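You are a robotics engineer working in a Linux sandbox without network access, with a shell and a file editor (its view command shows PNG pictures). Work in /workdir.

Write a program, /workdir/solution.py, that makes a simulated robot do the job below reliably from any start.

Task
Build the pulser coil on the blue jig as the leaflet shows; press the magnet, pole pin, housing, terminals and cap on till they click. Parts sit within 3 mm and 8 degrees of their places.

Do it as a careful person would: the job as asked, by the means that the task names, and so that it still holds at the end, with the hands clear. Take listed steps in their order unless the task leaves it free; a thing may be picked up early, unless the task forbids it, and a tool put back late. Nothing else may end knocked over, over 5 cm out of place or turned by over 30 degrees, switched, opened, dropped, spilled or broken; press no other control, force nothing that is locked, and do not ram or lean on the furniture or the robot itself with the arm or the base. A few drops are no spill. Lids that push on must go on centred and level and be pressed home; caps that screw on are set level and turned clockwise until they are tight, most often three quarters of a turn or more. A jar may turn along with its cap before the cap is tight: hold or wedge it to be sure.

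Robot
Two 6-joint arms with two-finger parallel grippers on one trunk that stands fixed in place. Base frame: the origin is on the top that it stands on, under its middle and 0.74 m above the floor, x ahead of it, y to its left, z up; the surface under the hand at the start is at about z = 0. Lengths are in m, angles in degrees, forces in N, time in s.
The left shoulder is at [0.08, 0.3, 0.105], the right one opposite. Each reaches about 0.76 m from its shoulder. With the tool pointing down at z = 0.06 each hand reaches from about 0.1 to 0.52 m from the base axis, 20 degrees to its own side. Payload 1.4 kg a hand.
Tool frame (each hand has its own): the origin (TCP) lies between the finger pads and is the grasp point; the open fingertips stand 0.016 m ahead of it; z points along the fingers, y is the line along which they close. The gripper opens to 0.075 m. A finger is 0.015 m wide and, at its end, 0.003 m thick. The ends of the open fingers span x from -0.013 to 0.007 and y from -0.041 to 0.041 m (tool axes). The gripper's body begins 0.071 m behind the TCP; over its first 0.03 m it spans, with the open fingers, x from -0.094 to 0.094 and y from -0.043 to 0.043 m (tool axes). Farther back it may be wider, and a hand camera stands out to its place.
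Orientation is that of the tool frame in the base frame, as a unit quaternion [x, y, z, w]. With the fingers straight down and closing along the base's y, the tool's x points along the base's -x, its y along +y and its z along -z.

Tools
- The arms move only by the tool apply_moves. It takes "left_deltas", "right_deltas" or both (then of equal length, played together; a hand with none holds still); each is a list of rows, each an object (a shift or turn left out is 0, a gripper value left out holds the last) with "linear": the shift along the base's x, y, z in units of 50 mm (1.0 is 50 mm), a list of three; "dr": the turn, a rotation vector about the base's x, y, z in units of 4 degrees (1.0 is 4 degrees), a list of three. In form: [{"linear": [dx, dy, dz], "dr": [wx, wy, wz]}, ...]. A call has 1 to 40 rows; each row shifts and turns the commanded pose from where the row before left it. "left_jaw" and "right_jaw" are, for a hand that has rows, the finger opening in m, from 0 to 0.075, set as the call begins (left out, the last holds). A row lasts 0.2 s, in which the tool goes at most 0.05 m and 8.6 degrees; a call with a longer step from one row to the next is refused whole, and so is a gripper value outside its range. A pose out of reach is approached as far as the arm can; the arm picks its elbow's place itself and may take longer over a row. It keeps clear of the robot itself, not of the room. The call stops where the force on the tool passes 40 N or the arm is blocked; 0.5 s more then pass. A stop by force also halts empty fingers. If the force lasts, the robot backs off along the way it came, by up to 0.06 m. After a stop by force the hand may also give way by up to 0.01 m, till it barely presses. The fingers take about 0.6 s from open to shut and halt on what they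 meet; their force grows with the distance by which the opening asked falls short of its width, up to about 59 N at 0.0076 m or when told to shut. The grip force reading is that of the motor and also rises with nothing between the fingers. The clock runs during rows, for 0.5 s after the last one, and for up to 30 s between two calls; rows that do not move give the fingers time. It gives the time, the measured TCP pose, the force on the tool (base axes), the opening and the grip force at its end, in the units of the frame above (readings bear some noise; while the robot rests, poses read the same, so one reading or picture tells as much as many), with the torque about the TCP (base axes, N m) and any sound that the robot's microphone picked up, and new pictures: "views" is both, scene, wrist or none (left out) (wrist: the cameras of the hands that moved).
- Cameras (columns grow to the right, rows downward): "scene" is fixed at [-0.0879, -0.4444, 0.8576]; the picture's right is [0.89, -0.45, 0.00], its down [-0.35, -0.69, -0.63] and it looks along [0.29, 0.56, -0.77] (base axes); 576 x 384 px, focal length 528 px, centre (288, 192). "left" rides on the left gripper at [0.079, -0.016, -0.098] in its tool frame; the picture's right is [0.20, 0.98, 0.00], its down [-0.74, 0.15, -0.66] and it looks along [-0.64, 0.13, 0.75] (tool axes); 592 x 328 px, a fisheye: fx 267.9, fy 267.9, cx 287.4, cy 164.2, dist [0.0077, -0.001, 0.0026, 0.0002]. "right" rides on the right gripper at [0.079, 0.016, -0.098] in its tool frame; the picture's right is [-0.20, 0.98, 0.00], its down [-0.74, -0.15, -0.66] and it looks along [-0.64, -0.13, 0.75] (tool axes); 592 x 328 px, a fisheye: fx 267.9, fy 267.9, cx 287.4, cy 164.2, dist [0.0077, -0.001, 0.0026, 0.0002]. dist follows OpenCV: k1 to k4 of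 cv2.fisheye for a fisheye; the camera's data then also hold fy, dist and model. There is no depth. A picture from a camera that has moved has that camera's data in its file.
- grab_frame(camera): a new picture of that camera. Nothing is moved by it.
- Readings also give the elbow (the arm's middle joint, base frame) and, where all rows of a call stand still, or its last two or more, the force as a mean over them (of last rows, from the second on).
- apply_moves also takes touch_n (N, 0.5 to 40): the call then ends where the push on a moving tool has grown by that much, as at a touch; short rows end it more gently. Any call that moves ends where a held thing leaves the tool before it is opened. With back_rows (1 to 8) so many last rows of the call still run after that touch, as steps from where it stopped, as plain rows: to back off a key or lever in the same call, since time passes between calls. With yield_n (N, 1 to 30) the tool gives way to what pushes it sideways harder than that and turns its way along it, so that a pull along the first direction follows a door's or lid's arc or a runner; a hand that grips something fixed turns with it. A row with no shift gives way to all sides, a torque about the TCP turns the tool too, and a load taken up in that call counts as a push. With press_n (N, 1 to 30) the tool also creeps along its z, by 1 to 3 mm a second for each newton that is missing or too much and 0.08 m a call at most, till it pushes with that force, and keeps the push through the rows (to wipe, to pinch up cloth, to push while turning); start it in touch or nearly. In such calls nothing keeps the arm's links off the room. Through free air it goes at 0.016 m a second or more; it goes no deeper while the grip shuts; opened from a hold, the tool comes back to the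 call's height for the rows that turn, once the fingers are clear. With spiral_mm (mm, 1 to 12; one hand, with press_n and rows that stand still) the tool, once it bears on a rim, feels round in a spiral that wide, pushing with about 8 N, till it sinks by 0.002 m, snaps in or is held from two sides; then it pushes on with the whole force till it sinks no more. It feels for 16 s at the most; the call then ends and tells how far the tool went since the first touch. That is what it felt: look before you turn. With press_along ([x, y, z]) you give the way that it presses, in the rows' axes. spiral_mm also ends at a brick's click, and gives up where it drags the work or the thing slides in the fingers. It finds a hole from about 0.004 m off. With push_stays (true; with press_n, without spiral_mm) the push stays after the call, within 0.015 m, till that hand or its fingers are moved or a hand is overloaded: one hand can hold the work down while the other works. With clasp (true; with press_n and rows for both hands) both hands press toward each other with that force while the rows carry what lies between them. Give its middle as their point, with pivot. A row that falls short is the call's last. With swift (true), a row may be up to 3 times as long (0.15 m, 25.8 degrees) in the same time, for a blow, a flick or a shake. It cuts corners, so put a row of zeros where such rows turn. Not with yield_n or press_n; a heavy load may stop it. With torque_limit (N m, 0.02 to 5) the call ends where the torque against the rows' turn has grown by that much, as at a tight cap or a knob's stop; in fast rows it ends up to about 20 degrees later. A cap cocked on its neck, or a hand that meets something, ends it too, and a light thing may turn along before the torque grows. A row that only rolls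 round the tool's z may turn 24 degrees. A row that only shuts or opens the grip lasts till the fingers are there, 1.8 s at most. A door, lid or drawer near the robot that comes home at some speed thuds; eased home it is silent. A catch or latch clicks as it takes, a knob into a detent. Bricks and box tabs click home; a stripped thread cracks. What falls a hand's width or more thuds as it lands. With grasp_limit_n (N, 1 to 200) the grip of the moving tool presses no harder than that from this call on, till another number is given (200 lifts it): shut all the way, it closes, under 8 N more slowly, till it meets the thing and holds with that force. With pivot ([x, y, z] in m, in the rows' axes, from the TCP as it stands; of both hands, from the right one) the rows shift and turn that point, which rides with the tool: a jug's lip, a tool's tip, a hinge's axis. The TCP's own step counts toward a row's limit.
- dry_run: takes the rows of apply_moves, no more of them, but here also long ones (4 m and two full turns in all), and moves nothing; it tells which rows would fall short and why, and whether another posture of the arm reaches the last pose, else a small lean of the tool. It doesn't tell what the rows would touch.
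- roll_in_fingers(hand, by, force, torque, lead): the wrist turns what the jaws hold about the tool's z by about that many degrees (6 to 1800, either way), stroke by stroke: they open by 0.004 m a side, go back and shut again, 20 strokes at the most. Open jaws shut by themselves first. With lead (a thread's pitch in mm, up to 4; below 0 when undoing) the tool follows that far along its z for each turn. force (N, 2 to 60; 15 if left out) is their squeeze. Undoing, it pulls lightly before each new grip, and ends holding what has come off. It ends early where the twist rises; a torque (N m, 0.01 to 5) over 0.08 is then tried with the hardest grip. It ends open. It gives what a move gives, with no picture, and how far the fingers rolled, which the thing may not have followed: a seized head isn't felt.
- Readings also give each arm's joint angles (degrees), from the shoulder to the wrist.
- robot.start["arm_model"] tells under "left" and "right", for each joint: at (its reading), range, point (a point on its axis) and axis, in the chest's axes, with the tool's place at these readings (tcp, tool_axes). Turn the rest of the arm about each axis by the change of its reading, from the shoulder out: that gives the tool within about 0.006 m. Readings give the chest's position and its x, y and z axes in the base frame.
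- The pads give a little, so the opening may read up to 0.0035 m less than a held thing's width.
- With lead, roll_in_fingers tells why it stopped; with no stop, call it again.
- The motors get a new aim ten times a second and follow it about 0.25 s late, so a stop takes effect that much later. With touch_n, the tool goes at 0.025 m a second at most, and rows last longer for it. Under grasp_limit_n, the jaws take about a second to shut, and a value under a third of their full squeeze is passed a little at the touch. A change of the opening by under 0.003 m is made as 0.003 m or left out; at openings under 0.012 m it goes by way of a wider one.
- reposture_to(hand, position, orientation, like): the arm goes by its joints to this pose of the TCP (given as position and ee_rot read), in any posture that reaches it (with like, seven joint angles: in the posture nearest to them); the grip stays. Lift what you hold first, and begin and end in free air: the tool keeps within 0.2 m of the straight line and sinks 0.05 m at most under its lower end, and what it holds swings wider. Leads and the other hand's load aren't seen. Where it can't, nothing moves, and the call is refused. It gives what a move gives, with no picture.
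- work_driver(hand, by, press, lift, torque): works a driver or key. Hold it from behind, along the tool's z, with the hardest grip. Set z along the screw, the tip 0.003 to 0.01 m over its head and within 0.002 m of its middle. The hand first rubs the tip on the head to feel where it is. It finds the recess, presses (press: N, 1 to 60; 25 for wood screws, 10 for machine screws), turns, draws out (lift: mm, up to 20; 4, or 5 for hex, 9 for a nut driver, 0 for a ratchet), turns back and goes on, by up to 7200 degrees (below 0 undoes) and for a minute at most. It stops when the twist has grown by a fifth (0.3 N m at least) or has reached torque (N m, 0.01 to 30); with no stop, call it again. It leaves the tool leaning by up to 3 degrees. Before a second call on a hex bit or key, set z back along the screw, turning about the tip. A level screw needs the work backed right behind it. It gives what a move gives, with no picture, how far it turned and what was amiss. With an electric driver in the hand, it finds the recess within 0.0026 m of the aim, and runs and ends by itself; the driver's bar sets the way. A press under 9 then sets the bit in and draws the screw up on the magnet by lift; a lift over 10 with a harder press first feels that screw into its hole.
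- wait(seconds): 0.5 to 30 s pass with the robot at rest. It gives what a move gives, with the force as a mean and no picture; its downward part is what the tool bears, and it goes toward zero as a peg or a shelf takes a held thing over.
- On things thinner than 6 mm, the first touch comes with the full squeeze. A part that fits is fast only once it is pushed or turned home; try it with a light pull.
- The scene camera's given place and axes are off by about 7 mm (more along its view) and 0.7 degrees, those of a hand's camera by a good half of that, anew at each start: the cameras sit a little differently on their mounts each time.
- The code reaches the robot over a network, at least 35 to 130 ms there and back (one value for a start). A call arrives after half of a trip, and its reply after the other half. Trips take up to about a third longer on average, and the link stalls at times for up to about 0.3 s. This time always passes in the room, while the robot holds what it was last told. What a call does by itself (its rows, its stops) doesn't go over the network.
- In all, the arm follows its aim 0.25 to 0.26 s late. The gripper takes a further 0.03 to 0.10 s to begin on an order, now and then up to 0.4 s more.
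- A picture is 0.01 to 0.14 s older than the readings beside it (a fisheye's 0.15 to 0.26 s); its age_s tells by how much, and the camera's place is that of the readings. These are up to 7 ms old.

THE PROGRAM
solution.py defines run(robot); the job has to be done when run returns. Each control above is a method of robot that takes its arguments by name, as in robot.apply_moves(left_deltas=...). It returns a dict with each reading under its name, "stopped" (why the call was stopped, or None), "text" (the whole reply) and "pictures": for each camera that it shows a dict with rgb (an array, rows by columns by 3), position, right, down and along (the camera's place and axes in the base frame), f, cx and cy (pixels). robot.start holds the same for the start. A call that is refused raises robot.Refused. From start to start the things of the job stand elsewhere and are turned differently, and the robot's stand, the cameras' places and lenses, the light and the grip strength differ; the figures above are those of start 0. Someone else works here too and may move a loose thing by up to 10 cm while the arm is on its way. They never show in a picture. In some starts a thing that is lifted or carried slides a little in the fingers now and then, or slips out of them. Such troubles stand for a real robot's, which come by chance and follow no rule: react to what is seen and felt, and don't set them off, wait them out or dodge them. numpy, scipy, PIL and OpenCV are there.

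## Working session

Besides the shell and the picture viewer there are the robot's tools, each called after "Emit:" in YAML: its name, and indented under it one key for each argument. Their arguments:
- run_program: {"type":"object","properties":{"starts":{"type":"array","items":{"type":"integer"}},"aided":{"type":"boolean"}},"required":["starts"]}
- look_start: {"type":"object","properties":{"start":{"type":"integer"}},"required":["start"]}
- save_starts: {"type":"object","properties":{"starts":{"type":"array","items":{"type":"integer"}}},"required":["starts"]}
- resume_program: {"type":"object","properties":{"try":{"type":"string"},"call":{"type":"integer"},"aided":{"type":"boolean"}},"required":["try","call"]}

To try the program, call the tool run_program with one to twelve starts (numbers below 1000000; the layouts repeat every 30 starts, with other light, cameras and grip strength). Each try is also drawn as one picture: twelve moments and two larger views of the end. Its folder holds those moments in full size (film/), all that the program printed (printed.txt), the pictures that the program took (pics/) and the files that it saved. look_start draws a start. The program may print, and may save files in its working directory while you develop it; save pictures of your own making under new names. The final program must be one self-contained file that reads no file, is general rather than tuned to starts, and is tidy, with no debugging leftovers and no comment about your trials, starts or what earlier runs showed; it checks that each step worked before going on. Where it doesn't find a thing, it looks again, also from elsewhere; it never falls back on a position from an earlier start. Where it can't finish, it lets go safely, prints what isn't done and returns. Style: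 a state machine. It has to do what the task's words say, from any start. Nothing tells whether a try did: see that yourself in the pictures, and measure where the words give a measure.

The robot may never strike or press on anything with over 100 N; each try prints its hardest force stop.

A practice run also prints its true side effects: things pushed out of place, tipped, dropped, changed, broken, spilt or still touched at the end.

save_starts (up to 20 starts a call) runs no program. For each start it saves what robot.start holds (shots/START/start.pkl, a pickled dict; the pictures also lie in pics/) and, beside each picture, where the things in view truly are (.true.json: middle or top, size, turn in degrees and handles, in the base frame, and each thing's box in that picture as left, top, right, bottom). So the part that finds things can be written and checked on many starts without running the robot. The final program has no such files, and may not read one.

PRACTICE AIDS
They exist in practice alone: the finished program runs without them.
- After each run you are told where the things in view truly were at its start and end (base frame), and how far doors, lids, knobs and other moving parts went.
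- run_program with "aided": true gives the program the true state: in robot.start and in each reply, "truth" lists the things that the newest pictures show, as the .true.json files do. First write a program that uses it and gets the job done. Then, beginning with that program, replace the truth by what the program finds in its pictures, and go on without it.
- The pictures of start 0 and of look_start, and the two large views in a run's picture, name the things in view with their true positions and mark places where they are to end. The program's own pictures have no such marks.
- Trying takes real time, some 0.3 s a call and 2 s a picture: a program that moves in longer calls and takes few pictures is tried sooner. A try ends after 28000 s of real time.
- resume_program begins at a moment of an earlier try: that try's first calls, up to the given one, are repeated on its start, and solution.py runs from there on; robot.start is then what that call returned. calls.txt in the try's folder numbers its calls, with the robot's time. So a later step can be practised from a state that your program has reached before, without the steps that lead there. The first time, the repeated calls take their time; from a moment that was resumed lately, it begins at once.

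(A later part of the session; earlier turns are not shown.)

```bash
cd /workdir && cat src/g_find.py src/c_things.py
```

```text
# -------------------------------------------------------------------------- finding things

PITCH = 2 * MM  # of the grids that are laid over the bench
SURVEYED = 0.3, 0.4  # how far the bench is searched around the jig


def grid(middle, half, height=0.0):
    x, y = np.meshgrid(*(m + np.arange(-h, h, PITCH) for m, h in zip(middle, half)))
    return np.dstack([x, y, 0 * x + height])


def best_cover(image, points, half):
    """Where on a grid a rectangle has the image's highest mean: that mean and the rectangle's pose."""
    offsets, options = grid((0, 0), [norm(half)] * 2), []
    for heading in np.arange(0, 180, 3) * DEG:
        inside = np.float32((np.abs(offsets @ turn(UP * heading))[..., :2] < half).all(-1))
        cover = cv2.filter2D(image, -1, inside / inside.sum(), borderType=cv2.BORDER_CONSTANT)
        options.append((cover.max(), heading, cover.argmax()))
    cover, heading, index = max(options)
    return cover, pose(points.reshape(-1, 3)[index], turn(UP * heading))


def opened(mask, size):
    return cv2.morphologyEx(np.uint8(mask), cv2.MORPH_OPEN, np.ones(np.broadcast_to(size, 2), np.uint8))


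def closed(mask, size):
    return 1 - opened(np.pad(1 - mask, size, constant_values=1), size)[size:-size, size:-size]


def largest_patch(mask):
    _, labels, stats, _ = cv2.connectedComponentsWithStats(np.uint8(mask))
    return np.uint8(labels == 1 + np.argmax([*stats[1:, cv2.CC_STAT_AREA], 0]))


def spot_jig(view):
    """What share of the jig this picture seems to show, and the jig's rough pose."""
    points = grid((0.3, 0), (0.22, 0.3), 0.75 * JIG_TOP)
    pixels, seen = view.sees(points)
    blue = np.float32((cv2.remap(view.in_blue().rgb, pixels, None, cv2.INTER_LINEAR) > 50) & (seen > 0))
    cover, place = best_cover(cv2.GaussianBlur(blue, (0, 0), 2), points, JIG.points.max((0, 1))[:2])
    return cover, shifted(place, UP * 0.25 * JIG_TOP)


class Bench:
    """Where the bench is, where it is bare, and the wall that the leaflet makes at its back."""

    def __init__(self, origin, top, bare, walled):
        self.room, before, behind = (cv2.distanceTransform(mask, cv2.DIST_L2, 5) * PITCH
                                     for mask in (bare, 1 - walled, walled))
        self.origin, self.wall, self.top = origin, before - behind, (top > 0) & (before > 5 * MM)

    def index(self, points):
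        index = np.clip((points - self.origin)[..., 1::-1] / PITCH + 0.5, 0, np.array(self.wall.shape) - 1).astype(int)
        return index[..., 0], index[..., 1]

    def bears(self, points):
        return self.top[self.index(points)]

    def wall_distance(self, points):
        """The wall is taken to lean back from its foot."""
        return 0.87 * self.wall[self.index(points - AHEAD * 0.5 * points[..., 2:])]

    def bare_spots(self):
        """Some points of bare bench, and how much room each has."""
        rows, columns = np.array(np.nonzero(self.room[::4, ::4])) * 4
        return self.origin + np.c_[columns, rows, 0 * rows] * PITCH, self.room[rows, columns]


@dataclass(eq=False)
class Lead:
    """A place where a part seems to lie. A merit above zero seldom comes by chance."""

    LIKELY, SURE = -0.11, 0.12

    kind: Kind
    place: np.ndarray
    merit: float
    inspected: bool = False

    @property
    def promise(self):
        return self.merit + 0.1 * (not self.inspected)

    def near(self, point, reach):
        return norm((self.place[:3, 3] - point)[:2]) < reach


class Finder:
    """Finds things in several pictures, which it lays together on a grid over the bench."""

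    SHIFTS = np.array([s for s in product(range(-8, 9), repeat=2) if norm(s) < 8.5]) * 1.6 * MM

    def __init__(self, cell, views, doubt, points):
        self.cell, self.views, self.doubt, self.points = cell, views, doubt, points
        self.lay_out()

    def lay_out(self):
        self.level = self.level_at(self.points)
        self.seen = [view.sees(self.points + UP * (self.level[..., None] + BOARD_TOP)) for view in self.views]

    def level_at(self, points):
        """The height of what lies under these points."""
        return np.max([(thing.distance(points * [1, 1, 0] + UP * 2 * MM) < 0) * thing.position[2]
                       for thing in self.cell.fixtures], axis=0)

    def is_plain(self, points):
        """Whether these points are on the bench but off the strap, which is as grey as some parts."""
        return self.cell.bench.bears(points) & (self.cell.strap.distance(points * [1, 1, 0]) > 3 * MM)

    def paint(self, view, name):
        """A paint in a view, but for where the known parts are."""
        image = np.float32(view.paints[name]) / 255
        for part in self.cell.built + self.cell.loose:
            pixels = view.project(apply(part.pose(), part.shape.corners))
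            if view.shows(pixels).any():
                hull = cv2.convexHull(np.int32(pixels.round()))
                cv2.polylines(cv2.fillConvexPoly(image, hull, 0), [hull], True, 0, 14 if name == "steel" else 5)
        return image

    def mosaic(self, paint):
        total = sum(cv2.remap(self.paint(view, paint), pixels, None, cv2.INTER_LINEAR) * weight
                    for view, (pixels, weight) in zip(self.views, self.seen))
        return np.float32(total / (sum(weight for _, weight in self.seen) + 0.2))

    def best_views(self, points, count):
        """Some views that show these points well, and from different sides."""
        merits = np.array([view.sees(points)[1].mean() * (view.sees(points)[1] > 0).mean() ** 3 for view in self.views])
        eyes = np.array([view.pose[:3, 3] for view in self.views])
        merits *= self.cell.bench.wall_distance(np.linspace(eyes, points.mean(0), 20)).min(0) > 0
        rays, best = unit(eyes - points.mean(0)), []
        while len(best) < count and merits.max() > 0.05:
            best.append(self.views[merits.argmax()])
            merits = merits * np.minimum(norm(rays - rays[merits.argmax()]) / 0.6, 1)
        return best

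    def fit(self, shape, place, scale, views):
        """A shape fitted to these views, how well it fits them, and the cameras' poses that suit it."""
        belief = Belief()
        thing = Thing(belief, place, scale, shape)
        cameras = [Thing(belief, view.pose, self.doubt) for view in views]
        found = [thing.find(camera, view.evened, self.cell.things, 0.15) for camera, view in zip(cameras, views)]
        gain = sum(each.share * (each.merit - 0.3) for each in found if each)
        merit = 0.3 + gain / sum(0.4 + 0.6 * each.share if each else 1 for each in found)
        return thing, merit - 0.07 * (len(views) == 1), [camera.pose() for camera in cameras]

    def bench(self):
        bare, wood, blue, grey = (self.mosaic(paint) for paint in ("bench", "wood", "blue", "grey"))
        walled = (grey + blue > bare + wood + 0.25) & (self.points[..., 0] > self.cell.jig.position[0] + 0.1)
        walled[:3] = walled[-3:] = False
        walled = largest_patch(closed(opened(closed(opened(walled, 5), 5), (45, 7)), 21))
        top = closed(opened(bare + wood + blue > 0.4, 7), 45) & (norm(self.points) > TRUNK_FOOT)
        for arm in self.cell.arms:
            top &= (np.abs(self.points - arm.chain.foot)[..., :2] > ARM_FOOT).any(-1)
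        return Bench(self.points[0, 0].copy(), top, np.uint8(bare > 0.4), np.maximum.accumulate(walled, axis=1))

    def find_boards(self):
        """The boards lie where rectangles of their sizes cover the most wood.
        The tall test rig stands on the wood that is left."""
        wood, details = self.mosaic("wood") - 0.5, self.mosaic("detail")
        for shape in BOARDS:
            cover, place = best_cover(wood, self.points + UP * BOARD_TOP, shape.corners.max(0)[:2])
            if cover > 0.2:
                ends = place, place @ pose(rotation=turn(UP * np.pi))
                sockets = [shape.distance(apply(inverse(end), self.points + UP * 1.5 * BOARD_TOP)) for end in ends]
                place = ends[np.argmax([details[distance < 2 * MM].sum() for distance in sockets])]
                board = Thing(Belief(), place, spread(0, 0), shape)
                self.refit(board, spread((3, 3, 0.1), (0.05, 0.05, 1.5)))
                wood[board.distance(self.points) < 5 * MM] = -0.5
                self.cell.boards.append(board)
        behind = self.points[..., 0] > self.cell.jig.position[0]
        foot = self.points[largest_patch((wood > -0.2) & behind & (self.cell.bench.wall > 0)) > 0]
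        if len(foot) > 150:
            self.cell.rig = Thing(Belief(), pose(foot.min(0) - RIG.corners.min(0)), spread(0, 0), RIG)
        self.lay_out()

    def refit(self, board, scale):
        """Make a board and the views that show its edges agree."""
        edges = apply(board.pose(), board.shape.points[:, 0])
        if views := [view for view in self.views if view.sees(edges)[1].mean() > 0.3]:
            fitted, _, cameras = self.fit(board.shape, board.place, scale, views)
            board.place = fitted.pose()
            for view, camera in zip(views, cameras):
                view.pose = camera

    def candidates(self, kind, count):
        """Points of the bench where the pictures have a patch of a part's paint and size."""
        paint, size = self.mosaic(kind.paint), kind.radius / PITCH
        paint -= cv2.morphologyEx(paint, cv2.MORPH_OPEN,
                                  cv2.getStructuringElement(cv2.MORPH_ELLIPSE, (int(3 * size) | 1,) * 2))
        paint *= np.float32(0.3 + 0.7 * self.is_plain(self.points))
        merit = cv2.GaussianBlur(paint, (0, 0), size / 3.5) - 0.8 * cv2.GaussianBlur(paint, (0, 0), size * 1.2)
        for board in self.cell.boards:
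            merit *= board.distance(self.points + UP * 2 * BOARD_TOP) > 5 * MM
        merit *= self.cell.bench.bears(self.points)
        for _ in range(count):
            index = np.unravel_index(merit.argmax(), merit.shape)
            if merit[index] < 0.04:
                return
            yield self.points[index] + UP * self.level[index]
            merit[norm(self.points - self.points[index]) < 0.9 * kind.radius] = 0

    def poses_at(self, kind, point):
        """The ways a part may lie at this point; a large one may have one side up on an edge."""
        places = [pose(point - UP * kind.shape.lowest(pose(rotation=rest)), rest) for rest in kind.rests]
        near = norm((self.points - point)[..., :2]) < kind.radius + 4 * MM
        uphill = (self.level[near] - self.level[near].mean()) @ self.points[near]
        if not kind.round and np.ptp(self.level[near]) > 5 * MM:
            tilt = np.cross(unit(uphill), UP) * BOARD_TOP / (1.2 * kind.radius)
            places += [shifted(place, np.r_[0, 0, 6 * MM - point[2], tilt]) for place in places if place[2, 2] > 0.9]
        return places

    def glance(self, kind, place, views):
        """Slide a part's outline over these views: how well it fits at best, and where."""
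        scores, spots = [], []
        for view in views:
            local = inverse(view.pose) @ place
            outline = Outline(view.evened, kind.shape, local, [])
            if len(outline.at) < 5:
                return 0, place
            shifts = self.SHIFTS * view.focal / norm(local[:3, 3])
            swept = outline.sweep(shifts)
            scores.append(swept.max() - 0.6 * swept.mean())
            spots.append(view.on_level(view.pixels(local[:3, 3]) + shifts[swept.argmax()], place[2, 3]))
        place = pose(np.median(spots, axis=0), place[:3, :3])
        discord = 0.01 * norm(spots - place[:3, 3]).mean() / self.doubt[0]
        return np.mean(scores) - discord + (self.stands_out(kind, place, views) if kind is PIN else 0), place

    def painted(self, kind, place, views):
        """How much of a part at this place has its paint."""
        points = apply(place, kind.shape.corners * (0.5 if kind.round else 0.4))
        return np.mean([np.percentile(cv2.remap(self.paint(view, kind.paint), np.float32(view.project(points))[None],
                                                None, cv2.INTER_LINEAR), 70) for view in views])

    def stands_out(self, kind, place, views):
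        """The merit of a grey part at this place for being greyer than what lies around it."""
        points, back = grid(place[:2, 3], [kind.radius + 0.03] * 2, kind.shape.lowest(place) - MM), inverse(place)
        plain, contrasts = self.is_plain(points), []
        for view in views:
            pixels, seen = view.sees(points)
            grey = cv2.remap(self.paint(view, "grey"), pixels, None, cv2.INTER_LINEAR)
            part, fringe, around = (kind.shape.hides(apply(back, view.pose[:3, 3]), apply(back, points), margin * MM)
                                    & plain & (seen > 0) for margin in (0, 2, 7))
            contrasts.append(np.subtract(*(grey[area].sum() / (area.sum() + 8) for area in (part, around & ~fringe))))
        return 0.3 * min(np.mean(contrasts) - 0.38, 0.2)

    def settled(self, kind, part):
        """A fitted part's pose once it rests on the surface that suits it best."""
        place, slot = part.pose(), part.belief.slots[part]
        askew = min((turn_between(place[:3, :3] @ rest[2], UP) for rest in kind.rests), key=norm)
        if kind.round or norm(askew) < 4.5 * DEG:
            place = shifted(place, np.r_[0, 0, 0, askew])
        slope, options = part.belief.cov[slot[2], slot[:3]], []
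        supports = ([(None, 0), (self.cell.strap, BOLT_TOP)]
                    + [(thing, thing.position[2]) for thing in self.cell.fixtures])
        for support, level in supports:
            rise = level - kind.shape.lowest(place)
            there = shifted(place, slope / slope[2] * rise)
            body, under = apply(there, kind.shape.points[:, 0]), np.r_[there[:2, 3], level]
            sunk = max(0, *(-thing.distance(body).min() for thing in self.cell.fixtures))
            afloat = min(level, abs(support.distance(under))) if support else 0
            options.append((rise ** 2 / slope[2] / 2 + (sunk ** 2 + afloat ** 2) / MM ** 2, there))
        return min(options, key=first)

    @staticmethod
    def hollows(kind, place, views):
        """How plainly a cap or a housing at this place has its holes where the pictures are dark."""
        half, total = kind.shape.corners.max(0), 0
        for view in views:
            def light(face, *alongs, way=AHEAD):
                spots = apply(place, [face * half + way * x * MM for x in alongs])
                return np.log(cv2.remap(view.rgb, np.float32(view.project(spots))[None],
                                        None, cv2.INTER_LINEAR).mean() + 25)

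            eye = unit(apply(inverse(place), view.pose[:3, 3]))
            if kind is CAP:
                end = UP * np.sign(eye)
                darker = -end[2] * (light(end, -5.4, 5.4, way=unit(np.cross(eye, UP))) - light(end, -1, 1) - 0.15)
            elif eye[2] > 0:
                darker = light(UP, -10, -8, 8, 10) - light(UP, -1, 1) - 0.1
            else:
                walls = [light(face * np.sign(eye), 0) for face in (AHEAD, ACROSS)]
                darker = np.average(walls, weights=eye[:2] ** 2) - light(-UP, -12, -6, 6, 12) - 0.25
            total += max(abs(eye[2]) - 0.15, 0) * darker
        return total

    def judged(self, kind, place, views):
        """How well a part fits near this pose, and its exact pose."""
        beside = min(thing.distance(place[:3, 3]) for thing in self.cell.fixtures) < kind.radius + 5 * MM
        tilt = 7 if beside and not kind.round else 0.7
        scale = spread((2.5, 2.5, 4 if beside else 0.5), (tilt, tilt, 6))
        part, merit, cameras = self.fit(kind.shape, place, scale, views)
        if kind in (HOUSING, CAP):
            sides = [part.pose() @ pose(rotation=turn(AHEAD * angle * DEG))
                     for angle in range(0, 360, 180 if kind.round else 90)]
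            if index := np.argmax([self.hollows(kind, side, map(View.moved_to, views, cameras)) for side in sides]):
                part, merit, cameras = self.fit(kind.shape, sides[index], scale, views)
        views = list(map(View.moved_to, views, cameras))
        if kind is not PIN:
            merit += min(self.painted(kind, part.pose(), views) - 0.4, 0)
        if kind.paint not in HUES:
            merit += self.stands_out(kind, part.pose(), views)
        misfit, place = self.settled(kind, part)
        merit -= 0.02 * (place[2, 2] < 0.5) + 0.004 * misfit
        among_plugs = self.cell.rig and abs(place[1, 3] - self.cell.rig.position[1]) < RIG.corners[:, 1].max()
        return Lead(kind, place, merit - kind.chance - 0.08 * bool(among_plugs))

    def leads(self, kind, count):
        """Where such a part may lie that isn't known yet, the likeliest place first."""
        fits, leads = [], []
        for point in self.candidates(kind, count * (2 if kind is PIN else 1)):
            views = self.best_views(point + kind.shape.corners[::7] + UP * kind.height / 2, 3)
            glances = [self.glance(kind, place, views[:2]) for place in self.poses_at(kind, point) if views]
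            places = [place for _, place in sorted(glances, key=lambda glance: -glance[0])]
            upright = [place for place in places[3:] if place[2, 2] > 0.9]
            fits += [self.judged(kind, place, views) for place in places[:3] + upright[:1]]
            if any(fit.merit > Lead.SURE for fit in fits):
                break
        for lead in sorted(fits, key=lambda fit: -fit.merit):
            if all(norm(gap(lead.place, other.place)[:2]) > 1.5 * kind.radius for other in leads):
                leads.append(lead)
        return leads


# ------------------------------------------------------------------------------ the things

JIG_TOP = 16 * MM
BOARD_TOP = 9 * MM
STRAP_TOP = 3 * MM
BOLT_TOP = 7 * MM
PIN_HEAD, PEG = 14, 3.4  # mm across
FINGERTIP = np.array([[6.3, 0, 15.8], [-6.9, 0, 15.2]]) * MM  # its two corners, in tool axes
HAND_CAMERA = np.array([79, 0, -98]) * MM
TRUNK_FOOT, ARM_FOOT = 0.06, (0.05, 0.11)  # how far the robot's own feet reach from their middles


def post(length, width, top, x=0.0, y=0.0):
    """The corners of a block that is rooted in the bench, so that nothing can lie under it."""
    return list(product((x - length / 2, x + length / 2), (y - width / 2, y + width / 2), (-40, top)))


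def jig_shape():
    """The blue block and its two pins."""
    shape = Shape(pitch=4).block(104.4, 64.4, -16, 0, bevel=1.5, creased=False)
    return shape.solid(post(4, 4, 9, -34)).solid(post(4, 4, 9, 34))


def strap_shape():
    """The strap under the jig and its two bolts."""
    return Shape().solid(post(150, 26, 0)).solid(post(9, 9, 4, -63.5)).solid(post(9, 9, 4, 63.5))


def board_shape(length, sockets=()):
    shape = Shape(pitch=6).block(length, 130, -9, 0)
    for y in sockets:
        shape.solid([towards(a) * 6.5 + (50, y, z) for a in np.arange(8) * np.pi / 4 for z in (0, 9)])
    return shape


def bracket_shape():
    shape = Shape(12).block(82, 17.5, 0, 2).block(45.1, 29.1, 2, 7, bevel=0.6)
    shape.drum(20.5, 7, 12).circle(15, 12)
    for end in (-1, 1):
        shape.circle(6.2, 2, end * 34.1).block(7, 23.4, 6.4, 12, end * 16.2, bevel=0.6)
    return shape


def pin_shape():
    return Shape(25).drum(PIN_HEAD, 0, 3).drum(6.9, 3, 23).drum((6.9, 5.1), 23, 25)


def bobbin_shape():
    return Shape(13).drum(22, 0, 0.8).drum(19.2, 0.8, 12.2).drum(22, 12.2, 13).circle(7.5, 13)


def terminal_shape():
    return Shape(25).drum(11, 7, 18, bevel=0.5).drum((1.9, 3.6), 0, 3).drum(3.6, 3, 8).drum(3.2, 17, 25, bevel=0.4)


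def housing_shape():
    shape = Shape(30.4).block(45, 29, 0, 30.4).circle(8.1, 30.4)
    for end in (-1, 1):
        shape.circle(4.1, 30.4, end * 15.5)
        shape.line((-21, end * 13, 0), (21, end * 13, 0)).line((end * 21, -13, 0), (end * 21, 13, 0))
    return shape


@lru_cache(maxsize=32)
def finger_shape(opening):
    """Both fingers in tool axes, at an opening in mm."""
    shape = Shape(pitch=4)
    for side in (-1, 1):
        def corners(*points):
            return [(x, side * (opening / 2 - 0.1 + out), z) for x, out, z in points]
        edge = corners((-41, 1.65, -25), (-6.9, 0, 14.2), (6.3, 0, 15), (6.3, 2.9, 15),
                       (6.5, 7.6, -12.1), (6.5, 17.6, -36))
        for a, b in zip(edge, edge[1:]):
            shape.line(a, b)
        shape.solid(edge[:5] + corners((6.5, 0, -25), (-30, 7, -12)))
        shape.solid(corners((6.5, 0, -12.1), (6.5, 7.6, -12.1), (-29, 1.7, -12.1), (-29, 7, -12.1),
                            (6.5, 2, -62), (6.5, 28, -62), (-72, 3.5, -62), (-72, 20, -62)))
    return shape.solid(list(product((-94, 7), (-66, 66), (-100, -58))))


@dataclass(eq=False)
class Kind:
    """A kind of part. Lengths are given in mm and kept in m."""

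    name: str
    shape: Shape
    paint: str
    chance: float  # how well its outline may fit other things
    size: tuple  # length and width where the fingers hold it
    bare: float  # how much of it stays below the fingertips
    seat: float  # height of its foot above the jig, once it is home
    travel: float  # how far it slides from the rim of its seat until it is home
    tipped: tuple = ((90, 0),)  # the other ways it can lie, as turns about its x and y in degrees
    clicks: bool = True

    def __post_init__(self):
        self.size = np.broadcast_to(self.size, 2) * MM
        self.bare, self.seat, self.travel = self.bare * MM, self.seat * MM, self.travel * MM
        self.height, self.round = self.shape.height, self.size[0] == self.size[1]
        self.radius = norm(self.shape.corners).max()
        self.guided = self.travel > 4.5 * MM  # whether its seat keeps it in place before it is pressed home

    @cached_property
    def rests(self):
        """All the ways it can lie on a level surface."""
        rests = []
        for tilt in ((0, 0), *self.tipped):
            span = 2 * np.pi * bool(tilt[0] % 180) if self.round else np.pi
            headings = np.linspace(0, span, int(span * self.radius / (5 * MM)) + 1, endpoint=False)
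            rests += [turn(UP * heading) @ turn(np.r_[tilt, 0] * DEG) for heading in headings]
        return rests


JIG, STRAP = jig_shape(), strap_shape()
RIG = Shape(pitch=50).block(105, 400, 0, 115)
BOARDS = board_shape(200), board_shape(160, sockets=(-30, 30))
BRACKET = Kind("bracket", bracket_shape(), "white", chance=0.4,
               size=(45, 29), bare=2.3, seat=0, travel=9, tipped=((180, 0),), clicks=False)
MAGNET = Kind("magnet", Shape(10).drum(14, 0, 10, bevel=0.6), "black", chance=0.6,
              size=14, bare=5.8, seat=7, travel=5)
PIN = Kind("pole pin", pin_shape(), "steel", chance=0.5,
           size=7, bare=9, seat=18, travel=0, tipped=((100, 0),))
BOBBIN = Kind("bobbin", bobbin_shape(), "white", chance=0.45,
              size=22, bare=1.5, seat=20, travel=22, clicks=False)
HOUSING = Kind("housing", housing_shape(), "black", chance=0.46,
               size=(45, 29), bare=15, seat=7, travel=26, tipped=((90, 0), (180, 0), (0, 90)))
TERMINAL = Kind("terminal", terminal_shape(), "green", chance=0.35,
                size=11, bare=9.5, seat=30.4, travel=7)
CAP = Kind("cap", Shape(12).drum(14, 0, 12, bevel=0.5).circle(7.4, 0), "red", chance=0.35,
           size=14, bare=4, seat=38, travel=4, tipped=((90, 0), (180, 0)))

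# The leaflet's steps: a kind of part, and where it goes along the jig.
STEPS = [(BRACKET, 0), (MAGNET, 0), (PIN, 0), (BOBBIN, 0), (HOUSING, 0),
         (TERMINAL, 15.5 * MM), (TERMINAL, -15.5 * MM), (CAP, 0)]
REVERSIBLE = [MAGNET, TERMINAL]  # their two ends look alike
PLAINEST_FIRST = [CAP, TERMINAL, BRACKET, HOUSING, BOBBIN, MAGNET, PIN]
```

```bash
cd /workdir && cat src/i_job.py
```

```text
# --------------------------------------------------------------------------------- the job

class State(Enum):
    FIND_JIG = auto()
    CALIBRATE = auto()
    SURVEY = auto()
    INSPECT = auto()
    GRASP = auto()
    SET_DOWN = auto()
    CARRY = auto()
    INSERT = auto()
    PRESS = auto()
    RELEASE = auto()
    CHECK = auto()
    TAMP = auto()
    UNDO = auto()
    EASE_OUT = auto()
    RECOVER = auto()
    FINISH = auto()
    END = auto()


class Job:
    """The state machine. Each state is the method of its name, which returns the next state."""

    TROUBLES = Setback, ValueError  # the latter comes of a fit that breaks down
    MOST_SETBACKS = 12  # for one step
    MOST_LANDINGS = 28  # in search of a seat
    BRACKET_PLAY = spread((0.8, 0.8, 0.1), (0.1, 0.1, 1.2))
    CLOSE_LOOKS = (0.17, 10), (0.2, -12), (0.22, 28)  # distance and lean

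    def __init__(self, robot):
        self.cell = Cell(robot)
        self.part = self.plan = None
        self.leads, self.visited, self.failed, self.landings = [], [], [], []
        self.setbacks = self.surveys = self.searches = self.carries = self.presses = 0
        self.refusals = self.undoings = 0

    def run(self):
        state = State.FIND_JIG
        while state is not State.END:
            try:
                state = getattr(self, state.name.lower())()
            except self.TROUBLES as setback:
                print(f"{self.kind.name}: {setback}")
                state = self.once_more(State.RECOVER)

    def once_more(self, state):
        self.setbacks += 1
        return state if self.setbacks <= self.MOST_SETBACKS else State.FINISH

    # What the states share

    @property
    def missing(self):
        return [kind for kind, _ in STEPS[len(self.cell.built):]]

    @property
    def kind(self):
        return self.missing[0]

    @property
    def arm(self):
        return self.plan.arm

    @property
    def clicked(self):
        return self.cell.link.clicks > sum(part.kind.clicks for part in self.cell.built)

    @property
    def unsure(self):
        """The parts that may need a push on their tops: this step's and, after a pop, all that stick out."""
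        return [self.part] + [part for part in self.cell.built
                              if self.cell.link.popped and part.kind in (PIN, TERMINAL)]

    @property
    def gripping(self):
        return max(self.plan.width - 4 * MM, 0.8 * MM) < self.arm.opening < self.plan.width + 1.5 * MM

    def check_grip(self):
        if not self.gripping:
            raise Setback("it isn't between the fingers as it should be")

    def seat(self):
        """Where the part of this step belongs."""
        cell = self.cell
        kind, along = STEPS[len(cell.built)]
        base = [cell.jig, *(part for part in cell.built if not part.kind.round)][-1].pose()
        height = cell.jig.position[2] + kind.seat + kind.height / 2
        return pose([*apply(base, AHEAD * along)[:2], height], turn(UP * bearing(base[:3, 0])))

    def off_seat(self):
        return gap(self.seat(), self.part.pose())

    @property
    def sunk(self):
        off = self.off_seat()
        return self.kind.travel and off[2] < min(0.6 * self.kind.travel, 3.6 * MM) and norm(off[:2]) < 5 * MM

    def above_seat(self, height):
        """The tool's pose that holds the part this high over its seat."""
        return shifted(self.seat(), UP * height) @ inverse(self.part.local())

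    def rests_on_rim(self):
        self.check_grip()
        self.cell.touches(self.part, self.kind.shape.corners, JIG_TOP + self.kind.seat + self.kind.travel)

    def watch(self, carried=False):
        """Look at the work, and at the part in the hand, which may have slid."""
        cell, arm = self.cell, self.arm
        view = cell.photo(arm)
        cell.sight(arm, view, cell.jig, 0.5)
        if carried:
            cell.sight_carried(arm, view)
        elif arm.held:
            cell.belief.loosen(arm.held, spread((0.2, 0, 0.3), 0))
            cell.sight(arm, view, arm.held, 0.4)
        for part in cell.built:
            if part.kind is BRACKET:
                cell.belief.fade(part, 0.95)
            if not part.kind.round:
                cell.sight(arm, view, part)
        return view

    def let_go(self, opening):
        """Open the fingers and draw them up off the part."""
        arm, part = self.arm, self.part
        if arm.held:
            part.put(part.pose(), spread(1.5, 3))
            arm.held = None
        arm.set_jaw(opening)
        top = apply(part.pose(), part.shape.corners)[:, 2].max()
        arm.lift(max(top - apply(arm.pose(), FINGERTIP)[:, 2].min(), 0) + 12 * MM)

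    def expect_part(self):
        """Note that the part should lie about where it was last known to be."""
        self.leads.append(Lead(self.kind, self.part.pose(), 1.0))

    # The states

    def find_jig(self):
        """The scene camera shows the jig; if it doesn't, the hands look for it."""
        cell = self.cell

        def views():
            if not self.setbacks:
                yield View(cell.link.robot.start["pictures"]["scene"])
            cell.park()
            if self.setbacks % 2 == 0:
                yield View(cell.link.call("grab_frame", camera="scene")["pictures"]["scene"])
            for arm, x in product(cell.arms, (0.25, 0.35)):
                yield cell.look_at(arm, AHEAD * x, 0.25, 15, 5 * self.setbacks)

        for view in filter(None, views()):
            share, place = spot_jig(view)
            if 0.7 < share < 0.9:  # it is partly hidden
                share, place = spot_jig(cell.look_at(cell.arms[0], place[:3, 3], 0.23, 12) or view)
            if share > 0.7:
                cell.add_jig(place)
                return State.CALIBRATE
        raise Setback("the jig is nowhere to be seen")

    def calibrate(self):
        """Look at the jig from several sides, to learn where the hands and their cameras truly are."""
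        cell = self.cell
        for arm in cell.arms:
            seen = 0
            for station in ((0.23, 12, 0), (0.19, -10, -45), (0.2, 25, -30), (0.19, -5, 40)):
                if view := cell.look_at(arm, cell.jig.position, *station):
                    cell.sight(arm, view, arm.fingers)
                    if not seen:
                        cell.glimpse_jig(arm, view)
                    seen += bool(cell.sight(arm, view, cell.jig, 0.5))
            if seen < 3 - self.setbacks // 2:
                raise Setback(f"the {arm.name} hand doesn't see the jig where it seemed to be")
        return State.SURVEY

    def survey(self):
        """Look over the whole bench for the parts, each time from other places."""
        cell, stations = self.cell, []
        middle = cell.jig.position * [1, 1, 0]
        aside = towards(2.4 * self.surveys) * 0.04 * bool(self.surveys)
        self.surveys += 1
        for arm in cell.arms[::-1]:
            stations += [(arm, middle + aside + [x, y * arm.side, 0], 0.25, lean) for x, y, lean in
                         ((-0.13, 0.06, 5), (0, 0.05, 15), (0.11, 0.06, 22), (0.11, 0.21, 20), (0, 0.23, 8))]
            stations.append((arm, arm.chain.foot + aside + towards(-0.6 * arm.side) * 0.17, 0.23, -12))
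        cell.boards, cell.loose, self.leads, self.visited = [], [], [], []
        finder = Finder(cell, list(cell.look_around(stations)), spread(2.5, 0.5), grid(middle, SURVEYED))
        cell.bench = finder.bench()
        finder.find_boards()
        for kind in sorted(self.missing, key=PLAINEST_FIRST.index):
            leads = finder.leads(kind, 5)
            self.leads += leads[:3 + 2 * self.searches]
            if leads and leads[0].merit > Lead.LIKELY:
                cell.add_loose(kind, leads[0].place)
        return State.INSPECT

    @property
    def enough(self):
        """A doubtful find counts only once the whole bench has been searched for a better one."""
        return Lead.LIKELY * (1 if self.searches else 0.5)

    def best_lead(self):
        leads = [lead for lead in self.leads if lead.kind is self.kind and lead.promise > self.enough]
        return max(leads, key=lambda lead: lead.promise) if leads and len(self.visited) < 8 else None

    def inspect(self):
        """Take a close look at where the next part seems to lie, and at all that lies around it."""
        cell, lead = self.cell, self.best_lead()
        if not lead:
            self.searches += 1
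            raise Setback("it isn't in sight")
        point = np.minimum(lead.place[:3, 3], [1, 1, 0.03])
        self.visited.append(point)
        arms = sorted(cell.arms, key=lambda arm: abs(norm(point - arm.chain.foot) - 0.33))
        stations = [(arm, point, distance, lean, swing + 15 * np.sin(2.4 * self.setbacks))
                    for (distance, lean), arm, swing in product(self.CLOSE_LOOKS, arms, (-25, 25, -55, 55, 0))]
        views = list(islice(cell.look_around(stations), 2 + (self.setbacks > 1)))
        self.leads.remove(lead)
        if not views:
            raise Setback("no hand can get a close look at it")
        finder = Finder(cell, views, spread(1.5, 0.3), grid(point, (0.07, 0.07)))
        for board in cell.boards:
            finder.refit(board, spread((4, 4, 0.1), (0.05, 0.05, 1)))
        finder.lay_out()
        self.leads = [other for other in self.leads if other.kind is not self.kind or not other.near(point, 0.02)]
        older = list(self.leads)
        for found, part in self.take_stock(finder, lead)[::(-1) ** (self.setbacks // 2)]:
            if found.kind is self.kind and found.near(point, 0.03) and found.merit > self.enough:
                self.part = part
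                return State.GRASP if found.merit > 0 or lead.inspected or found is self.best_lead() else State.INSPECT
        self.leads = [other for other in self.leads if other not in older or other.kind is not self.kind
                      or other.merit > min(lead.merit - 0.08, 0)]
        return State.INSPECT

    def take_stock(self, finder, lead):
        """Find anew the parts that lie around a lead. One whose two ends look alike is taken
        not to have turned round."""
        cell, finds = self.cell, []
        stale = [part for part in cell.loose if lead.near(part.position, 0.06)]
        cell.loose = [part for part in cell.loose if part not in stale]
        for kind in sorted(self.missing, key=PLAINEST_FIRST.index):
            leads = finder.leads(kind, 4 if kind is self.kind else 2)
            if found := max(leads, key=lambda each: each.merit + 0.05 * each.near(self.visited[-1], 0.02),
                            default=None):
                if kind in REVERSIBLE and found.place[:3, 2] @ lead.place[:3, 2] < -0.3 and kind is lead.kind:
                    found.place = turned_over(found.place)
                found.inspected = any(found.near(spot, 0.03) for spot in self.visited)
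                self.leads.append(found)
                same = [part for part in stale if part.kind is kind and found.near(part.position, 0.02)]
                if found.merit > (Lead.LIKELY if same or kind is self.kind else 0.05):
                    stale = [part for part in stale if part not in same]
                    finds.append((found, cell.add_loose(kind, found.place)))
        cell.loose += [part for part in stale if part.kind is not self.kind and not self.setbacks]
        return finds

    def grasp(self):
        cell, part = self.cell, self.part
        plan = self.plan = Planner(cell, part, self.seat(), self.failed, self.setbacks).best()
        arm = plan.arm

        def above(height):
            tool = part.pose() @ plan.grip
            return shifted(tool, unit(UP - tool[:3, 1] * tool[2, 1]) * height)

        self.failed.append(above(0))
        rise = apply(part.pose(), part.shape.corners)[:, 2].max() - apply(above(0), FINGERTIP)[:, 2].min()
        cell.go(arm, above(rise + 12 * MM), jaw=plan.opening + 15 * MM)
        if not cell.sight(arm, self.watch() if cell.jig.distance(part.position) < 0.05 else cell.photo(arm), part):
            raise Setback("it isn't where it was")
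        arm.move([above(rise + 3 * MM)], pace=0.005, rest=2, jaw=plan.opening)
        arm.settle(above(rise + 3 * MM), 0.7 * MM, 3)
        arm.nudge(gap(arm.pose(), above(2 * MM)), pace=0.004)
        cell.sight(arm, cell.photo(arm), part)
        if part.kind.round:
            self.feel_floor(above(0))
        arm.settle(above(0), 0.6 * MM, 5)
        short = gap(above(0), arm.pose())
        if norm(short[:2]) > 3 * MM or short[2] > min(0.6 * rise, 6 * MM):
            raise Setback("the fingers don't get down beside it")
        arm.nudge(UP * max(arm.lag - 5 * MM, 0), rest=7, jaw=0, grasp_limit_n=45)
        if not self.gripping:
            arm.set_jaw(plan.opening)
            raise Setback("the fingers don't get hold of it")
        self.leads = [lead for lead in self.leads if lead.kind is not part.kind or not lead.near(part.position, 0.01)]
        self.visited, self.landings, self.searches, self.carries = [], [], 0, 0
        slip = gap(inverse(plan.grip), inverse(arm.pose()) @ part.pose()) * [1, 0, 1, 0, 1, 0]
        part.put(shifted(inverse(plan.grip if plan.hold is None else plan.hold), slip),
                 spread((0.8, 0.3, 1.2), (0.7, 2, 0.7)), arm)
        cell.loose.remove(part)
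        arm.held = part
        if self.clicked:
            return State.EASE_OUT if part.kind is MAGNET and self.refusals else State.RELEASE
        arm.lift(0.02)
        self.check_grip()
        return State.SET_DOWN if plan.hold is None else State.CARRY

    def feel_floor(self, tool):
        """Touch the surface beside the part, as pictures tell too little of a small part's distance."""
        cell, arm = self.cell, self.arm
        floor = self.part.shape.lowest(self.part.pose())
        drop = apply(tool, FINGERTIP)[:, 2].min() - floor
        if cell.risk(shifted(tool, UP * (1.5 * MM - drop)), arm.points(), self.part) < 2.5:
            arm.settle(tool, 1.2 * MM, 2)
            if arm.lower(drop + 7 * MM) and abs(apply(arm.pose(), FINGERTIP)[:, 2].min() - floor - 1.5 * MM) < 5 * MM:
                cell.touches(arm, FINGERTIP, floor)
            arm.nudge(UP * (arm.lag + drop), pace=0.004)

    def set_down(self):
        """Put the part on the bench, to take it anew from there. A spot that was tried counts as taken."""
        cell, arm, part = self.cell, self.arm, self.part
        spot, self.plan = self.plan.spot, replace(self.plan, hold=None, spot=None)
        if spot is None:
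            spot = Planner(cell, part, self.seat()).put_away(self.plan)
        cell.add_loose(part.kind, spot @ part.local())
        cell.go(arm, shifted(spot, UP * 8 * MM), pace=0.02)
        arm.lower(20 * MM)
        arm.nudge(UP * (arm.lag - MM), pace=0.004)
        self.let_go(self.plan.width + 20 * MM)
        self.expect_part()
        if part.kind is PIN and self.refusals >= 3 and self.undoings < 2:
            return State.UNDO
        return self.once_more(State.INSPECT)

    def carry(self):
        """Bring the part over its seat. A small one first touches the rim, which tells its height."""
        cell, arm, kind = self.cell, self.arm, self.kind
        self.carries += 1
        self.landings, self.presses = [], 0
        across = unit(self.above_seat(0)[:3, 1] * [1, 1, 0])
        aside = across * np.copysign(5 * MM, across @ (cell.jig.position - self.seat()[:3, 3]))
        aside *= kind.round and kind.travel > 0
        cell.go(arm, shifted(self.above_seat(kind.travel + 12 * MM), aside), pace=0.02)
        self.check_grip()
        self.watch(carried=True)
        goal = shifted(self.above_seat(kind.travel + 5 * MM), aside)
        arm.move([goal], pace=0.004, rest=1)
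        arm.settle(goal, 1.5 * MM, 2)
        if kind.round and arm.lower(14 * MM):
            if abs(self.off_seat()[2] - kind.travel - MM) > 4 * MM:  # it isn't held as it seemed to be
                cell.belief.reset(self.part, spread((1.5, 0.3, 4), (0.7, 2, 0.7)))
            self.rests_on_rim()
        self.watch()
        return State.INSERT

    def insert(self):
        """Set the part on its seat. While it lands on a rim, lift it a little and try beside that,
        farther and farther from the middle."""
        arm, kind, landings = self.arm, self.kind, self.landings
        if self.clicked:
            return State.PRESS
        if len(landings) == self.MOST_LANDINGS:
            raise Setback("it doesn't go into its seat")
        misses = sum(height < min(landings) + 5 * MM for height in landings)
        aside = np.r_[towards(2.4 * misses), UP * np.sin(1.7 * misses)] * spread(0.5, 0.4) * np.sqrt(max(misses - 2, 0))
        goal = shifted(self.above_seat(self.off_seat()[2] + 2 * MM if landings else kind.travel + 5 * MM), aside)
        lifted = shifted(arm.aim, UP * (arm.lag + 1.5 * MM + goal[2, 3] - arm.pose()[2, 3]))
        arm.send([lifted, shifted(lifted, gap(arm.pose(), goal) * [1, 1, 0, 1, 1, 1] * 0.8)], pace=0.004, rest=1)
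        if not landings:
            arm.settle(goal, 0.8 * MM, 2)
        if arm.lower(self.off_seat()[2] + 4 * MM) and kind is PIN:
            self.rests_on_rim()
        landings.append(self.off_seat()[2])
        self.check_grip()
        if self.sunk:
            return State.PRESS
        if len(landings) % 3 == 1 or kind is PIN:
            self.watch()
        if kind.guided or kind.travel and len(landings) < 9:
            return State.INSERT
        return State.PRESS if norm(self.off_seat()[:2] - aside[:2]) < 1.4 * MM else State.INSERT

    def press(self):
        """Push the part down, harder and harder till it clicks."""
        arm, part, kind = self.arm, self.part, self.kind
        joints, point = arm.joints, part.position if arm.held else apply(arm.pose(), FINGERTIP.mean(0))
        self.presses += 1
        for force in (10, 17, 23, 29) if kind.clicks else (6,):
            arm.push(joints, point, force)
            if self.clicked:
                break
        arm.push(joints, point, 1)
        if self.clicked or not arm.held:
            return State.RELEASE
        if self.plan.steep:
            part.place = turned_over(part.place)
            raise Setback("it doesn't click with this end down")
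        if self.presses >= (2 if kind is PIN else 6):
            self.refusals += kind is PIN
            raise Setback("it doesn't click")
        return State.RELEASE if kind.guided else State.INSERT

    def release(self):
        self.let_go(self.plan.width + 6 * MM)
        return State.CHECK

    def check(self):
        """A part is home once it has clicked or, if it isn't one that clicks, is seen in its seat."""
        cell, part, kind = self.cell, self.part, self.kind
        part.put(self.seat(), spread(0.3, 0.4) if self.clicked else spread(1.5, (3, 3, 0.01 if kind.round else 2)))
        cell.loose.append(part)
        seen = cell.sight(self.arm, self.watch(), part, 0.4)
        if not (seen or self.clicked):
            stations = [(self.arm, part.position, 0.17, 10, swing) for swing in (-30, 30, 0)]
            seen = any(cell.sight(self.arm, view.evened, part, 0.33) for view in cell.look_around(stations))
        seated = (seen and norm(self.off_seat()[:3]) < (4 if kind.clicks else 2.8) * MM
                  and tilt_of(part.pose()) < 7 * DEG)
        cell.loose.remove(part)
        if self.clicked or seated and not kind.clicks:
            base = cell.built[0] if cell.built else cell.jig
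            part.put(inverse(base.pose()) @ self.seat(), spread(0.3, 0.4) if cell.built else self.BRACKET_PLAY, base)
            cell.link.popped &= not kind.clicks
            cell.built.append(part)
            self.failed, self.setbacks, self.refusals = [], 0, 0
            return State.INSPECT if self.missing else State.FINISH
        self.expect_part()
        if not seated:
            raise Setback("it doesn't sit right")
        if self.presses <= 2 * len(self.unsure) and kind is not PIN:
            return State.TAMP
        self.part = cell.add_loose(kind, turned_over(self.seat()) if kind in REVERSIBLE else self.seat())
        return self.once_more(State.GRASP)

    def tamp(self):
        """Press on a part's top with the shut fingertips."""
        cell, arm, part = self.cell, self.arm, self.unsure[self.presses % len(self.unsure)]

        def above(height):
            place = self.seat() if part is self.part else part.pose()
            top = apply(place, [0 if part.kind.round else 13 * MM, 0, part.kind.height / 2 + height])
            return hand_pose(top, bearing(top - arm.chain.foot)) @ pose(-FINGERTIP.mean(0))

        cell.go(arm, above(15 * MM), jaw=0)
        self.watch()
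        arm.settle(above(7 * MM), 0.6 * MM)
        arm.lower(12 * MM)
        return State.PRESS

    def undo(self):
        """The pin won't click on a magnet that is upside down, so go back to the magnet."""
        self.failed, self.setbacks = [], 0
        self.undoings += 1
        self.leads = [lead for lead in self.leads if lead.kind is not MAGNET]
        self.part = self.cell.add_loose(MAGNET, self.cell.built.pop().pose())
        return State.GRASP

    def ease_out(self):
        """Rock the part till it pops out of its seat, to turn it over on the bench."""
        arm, start = self.arm, self.arm.pose()
        for angle in np.array([16, -16, 19, -19, 22, -22, 25, -25]) * DEG:
            with suppress(Setback):  # the jerk of the pop may stop the arm
                arm.move([arm.within_reach(shifted(start, np.r_[0, 0, 0, self.seat()[:3, 1] * angle]))], rest=2)
            if not self.clicked:
                self.part.place, self.refusals = turned_over(self.part.place), 0
                arm.lift(0.02)
                return State.SET_DOWN
            if arm.stopped:
                break
        arm.move([start], rest=2)
        raise Setback("it doesn't come out")

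    def recover(self):
        """Get clear after a setback, and take the step up again from where that is possible."""
        cell = self.cell
        if not cell.bench:
            return State.FIND_JIG
        if self.plan and self.clicked:
            return State.RELEASE
        if self.plan and self.arm.held:
            self.arm.set_jaw(0)
            if self.gripping:
                self.arm.lift(0.015)
                onward = self.plan.hold is not None and self.carries < 2 and not self.landings
                return State.CARRY if onward else State.SET_DOWN
            self.let_go(self.plan.width + 6 * MM)
            if norm(self.off_seat()[:2]) < 4 * MM:
                return State.CHECK
            self.expect_part()
        for arm in cell.arms:
            if arm.pose()[2, 3] < 0.06:
                arm.lift(0.065 - arm.pose()[2, 3])
        return State.INSPECT if self.best_lead() else State.SURVEY

    def finish(self):
        """Put down what is still held, take the hands away and tell what isn't done."""
        if self.plan and self.arm.held:
            with suppress(*self.TROUBLES):
                self.set_down()
            if self.arm.held:
                with suppress(*self.TROUBLES):
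                    self.arm.lower(0.2)
                    self.let_go(self.plan.width + 10 * MM)
        with suppress(*self.TROUBLES):
            self.cell.park()
        print("Not done: " + ", ".join(kind.name for kind in self.missing) if self.missing else "The coil is built.")
        return State.END


def run(robot):
    Job(robot).run()
```

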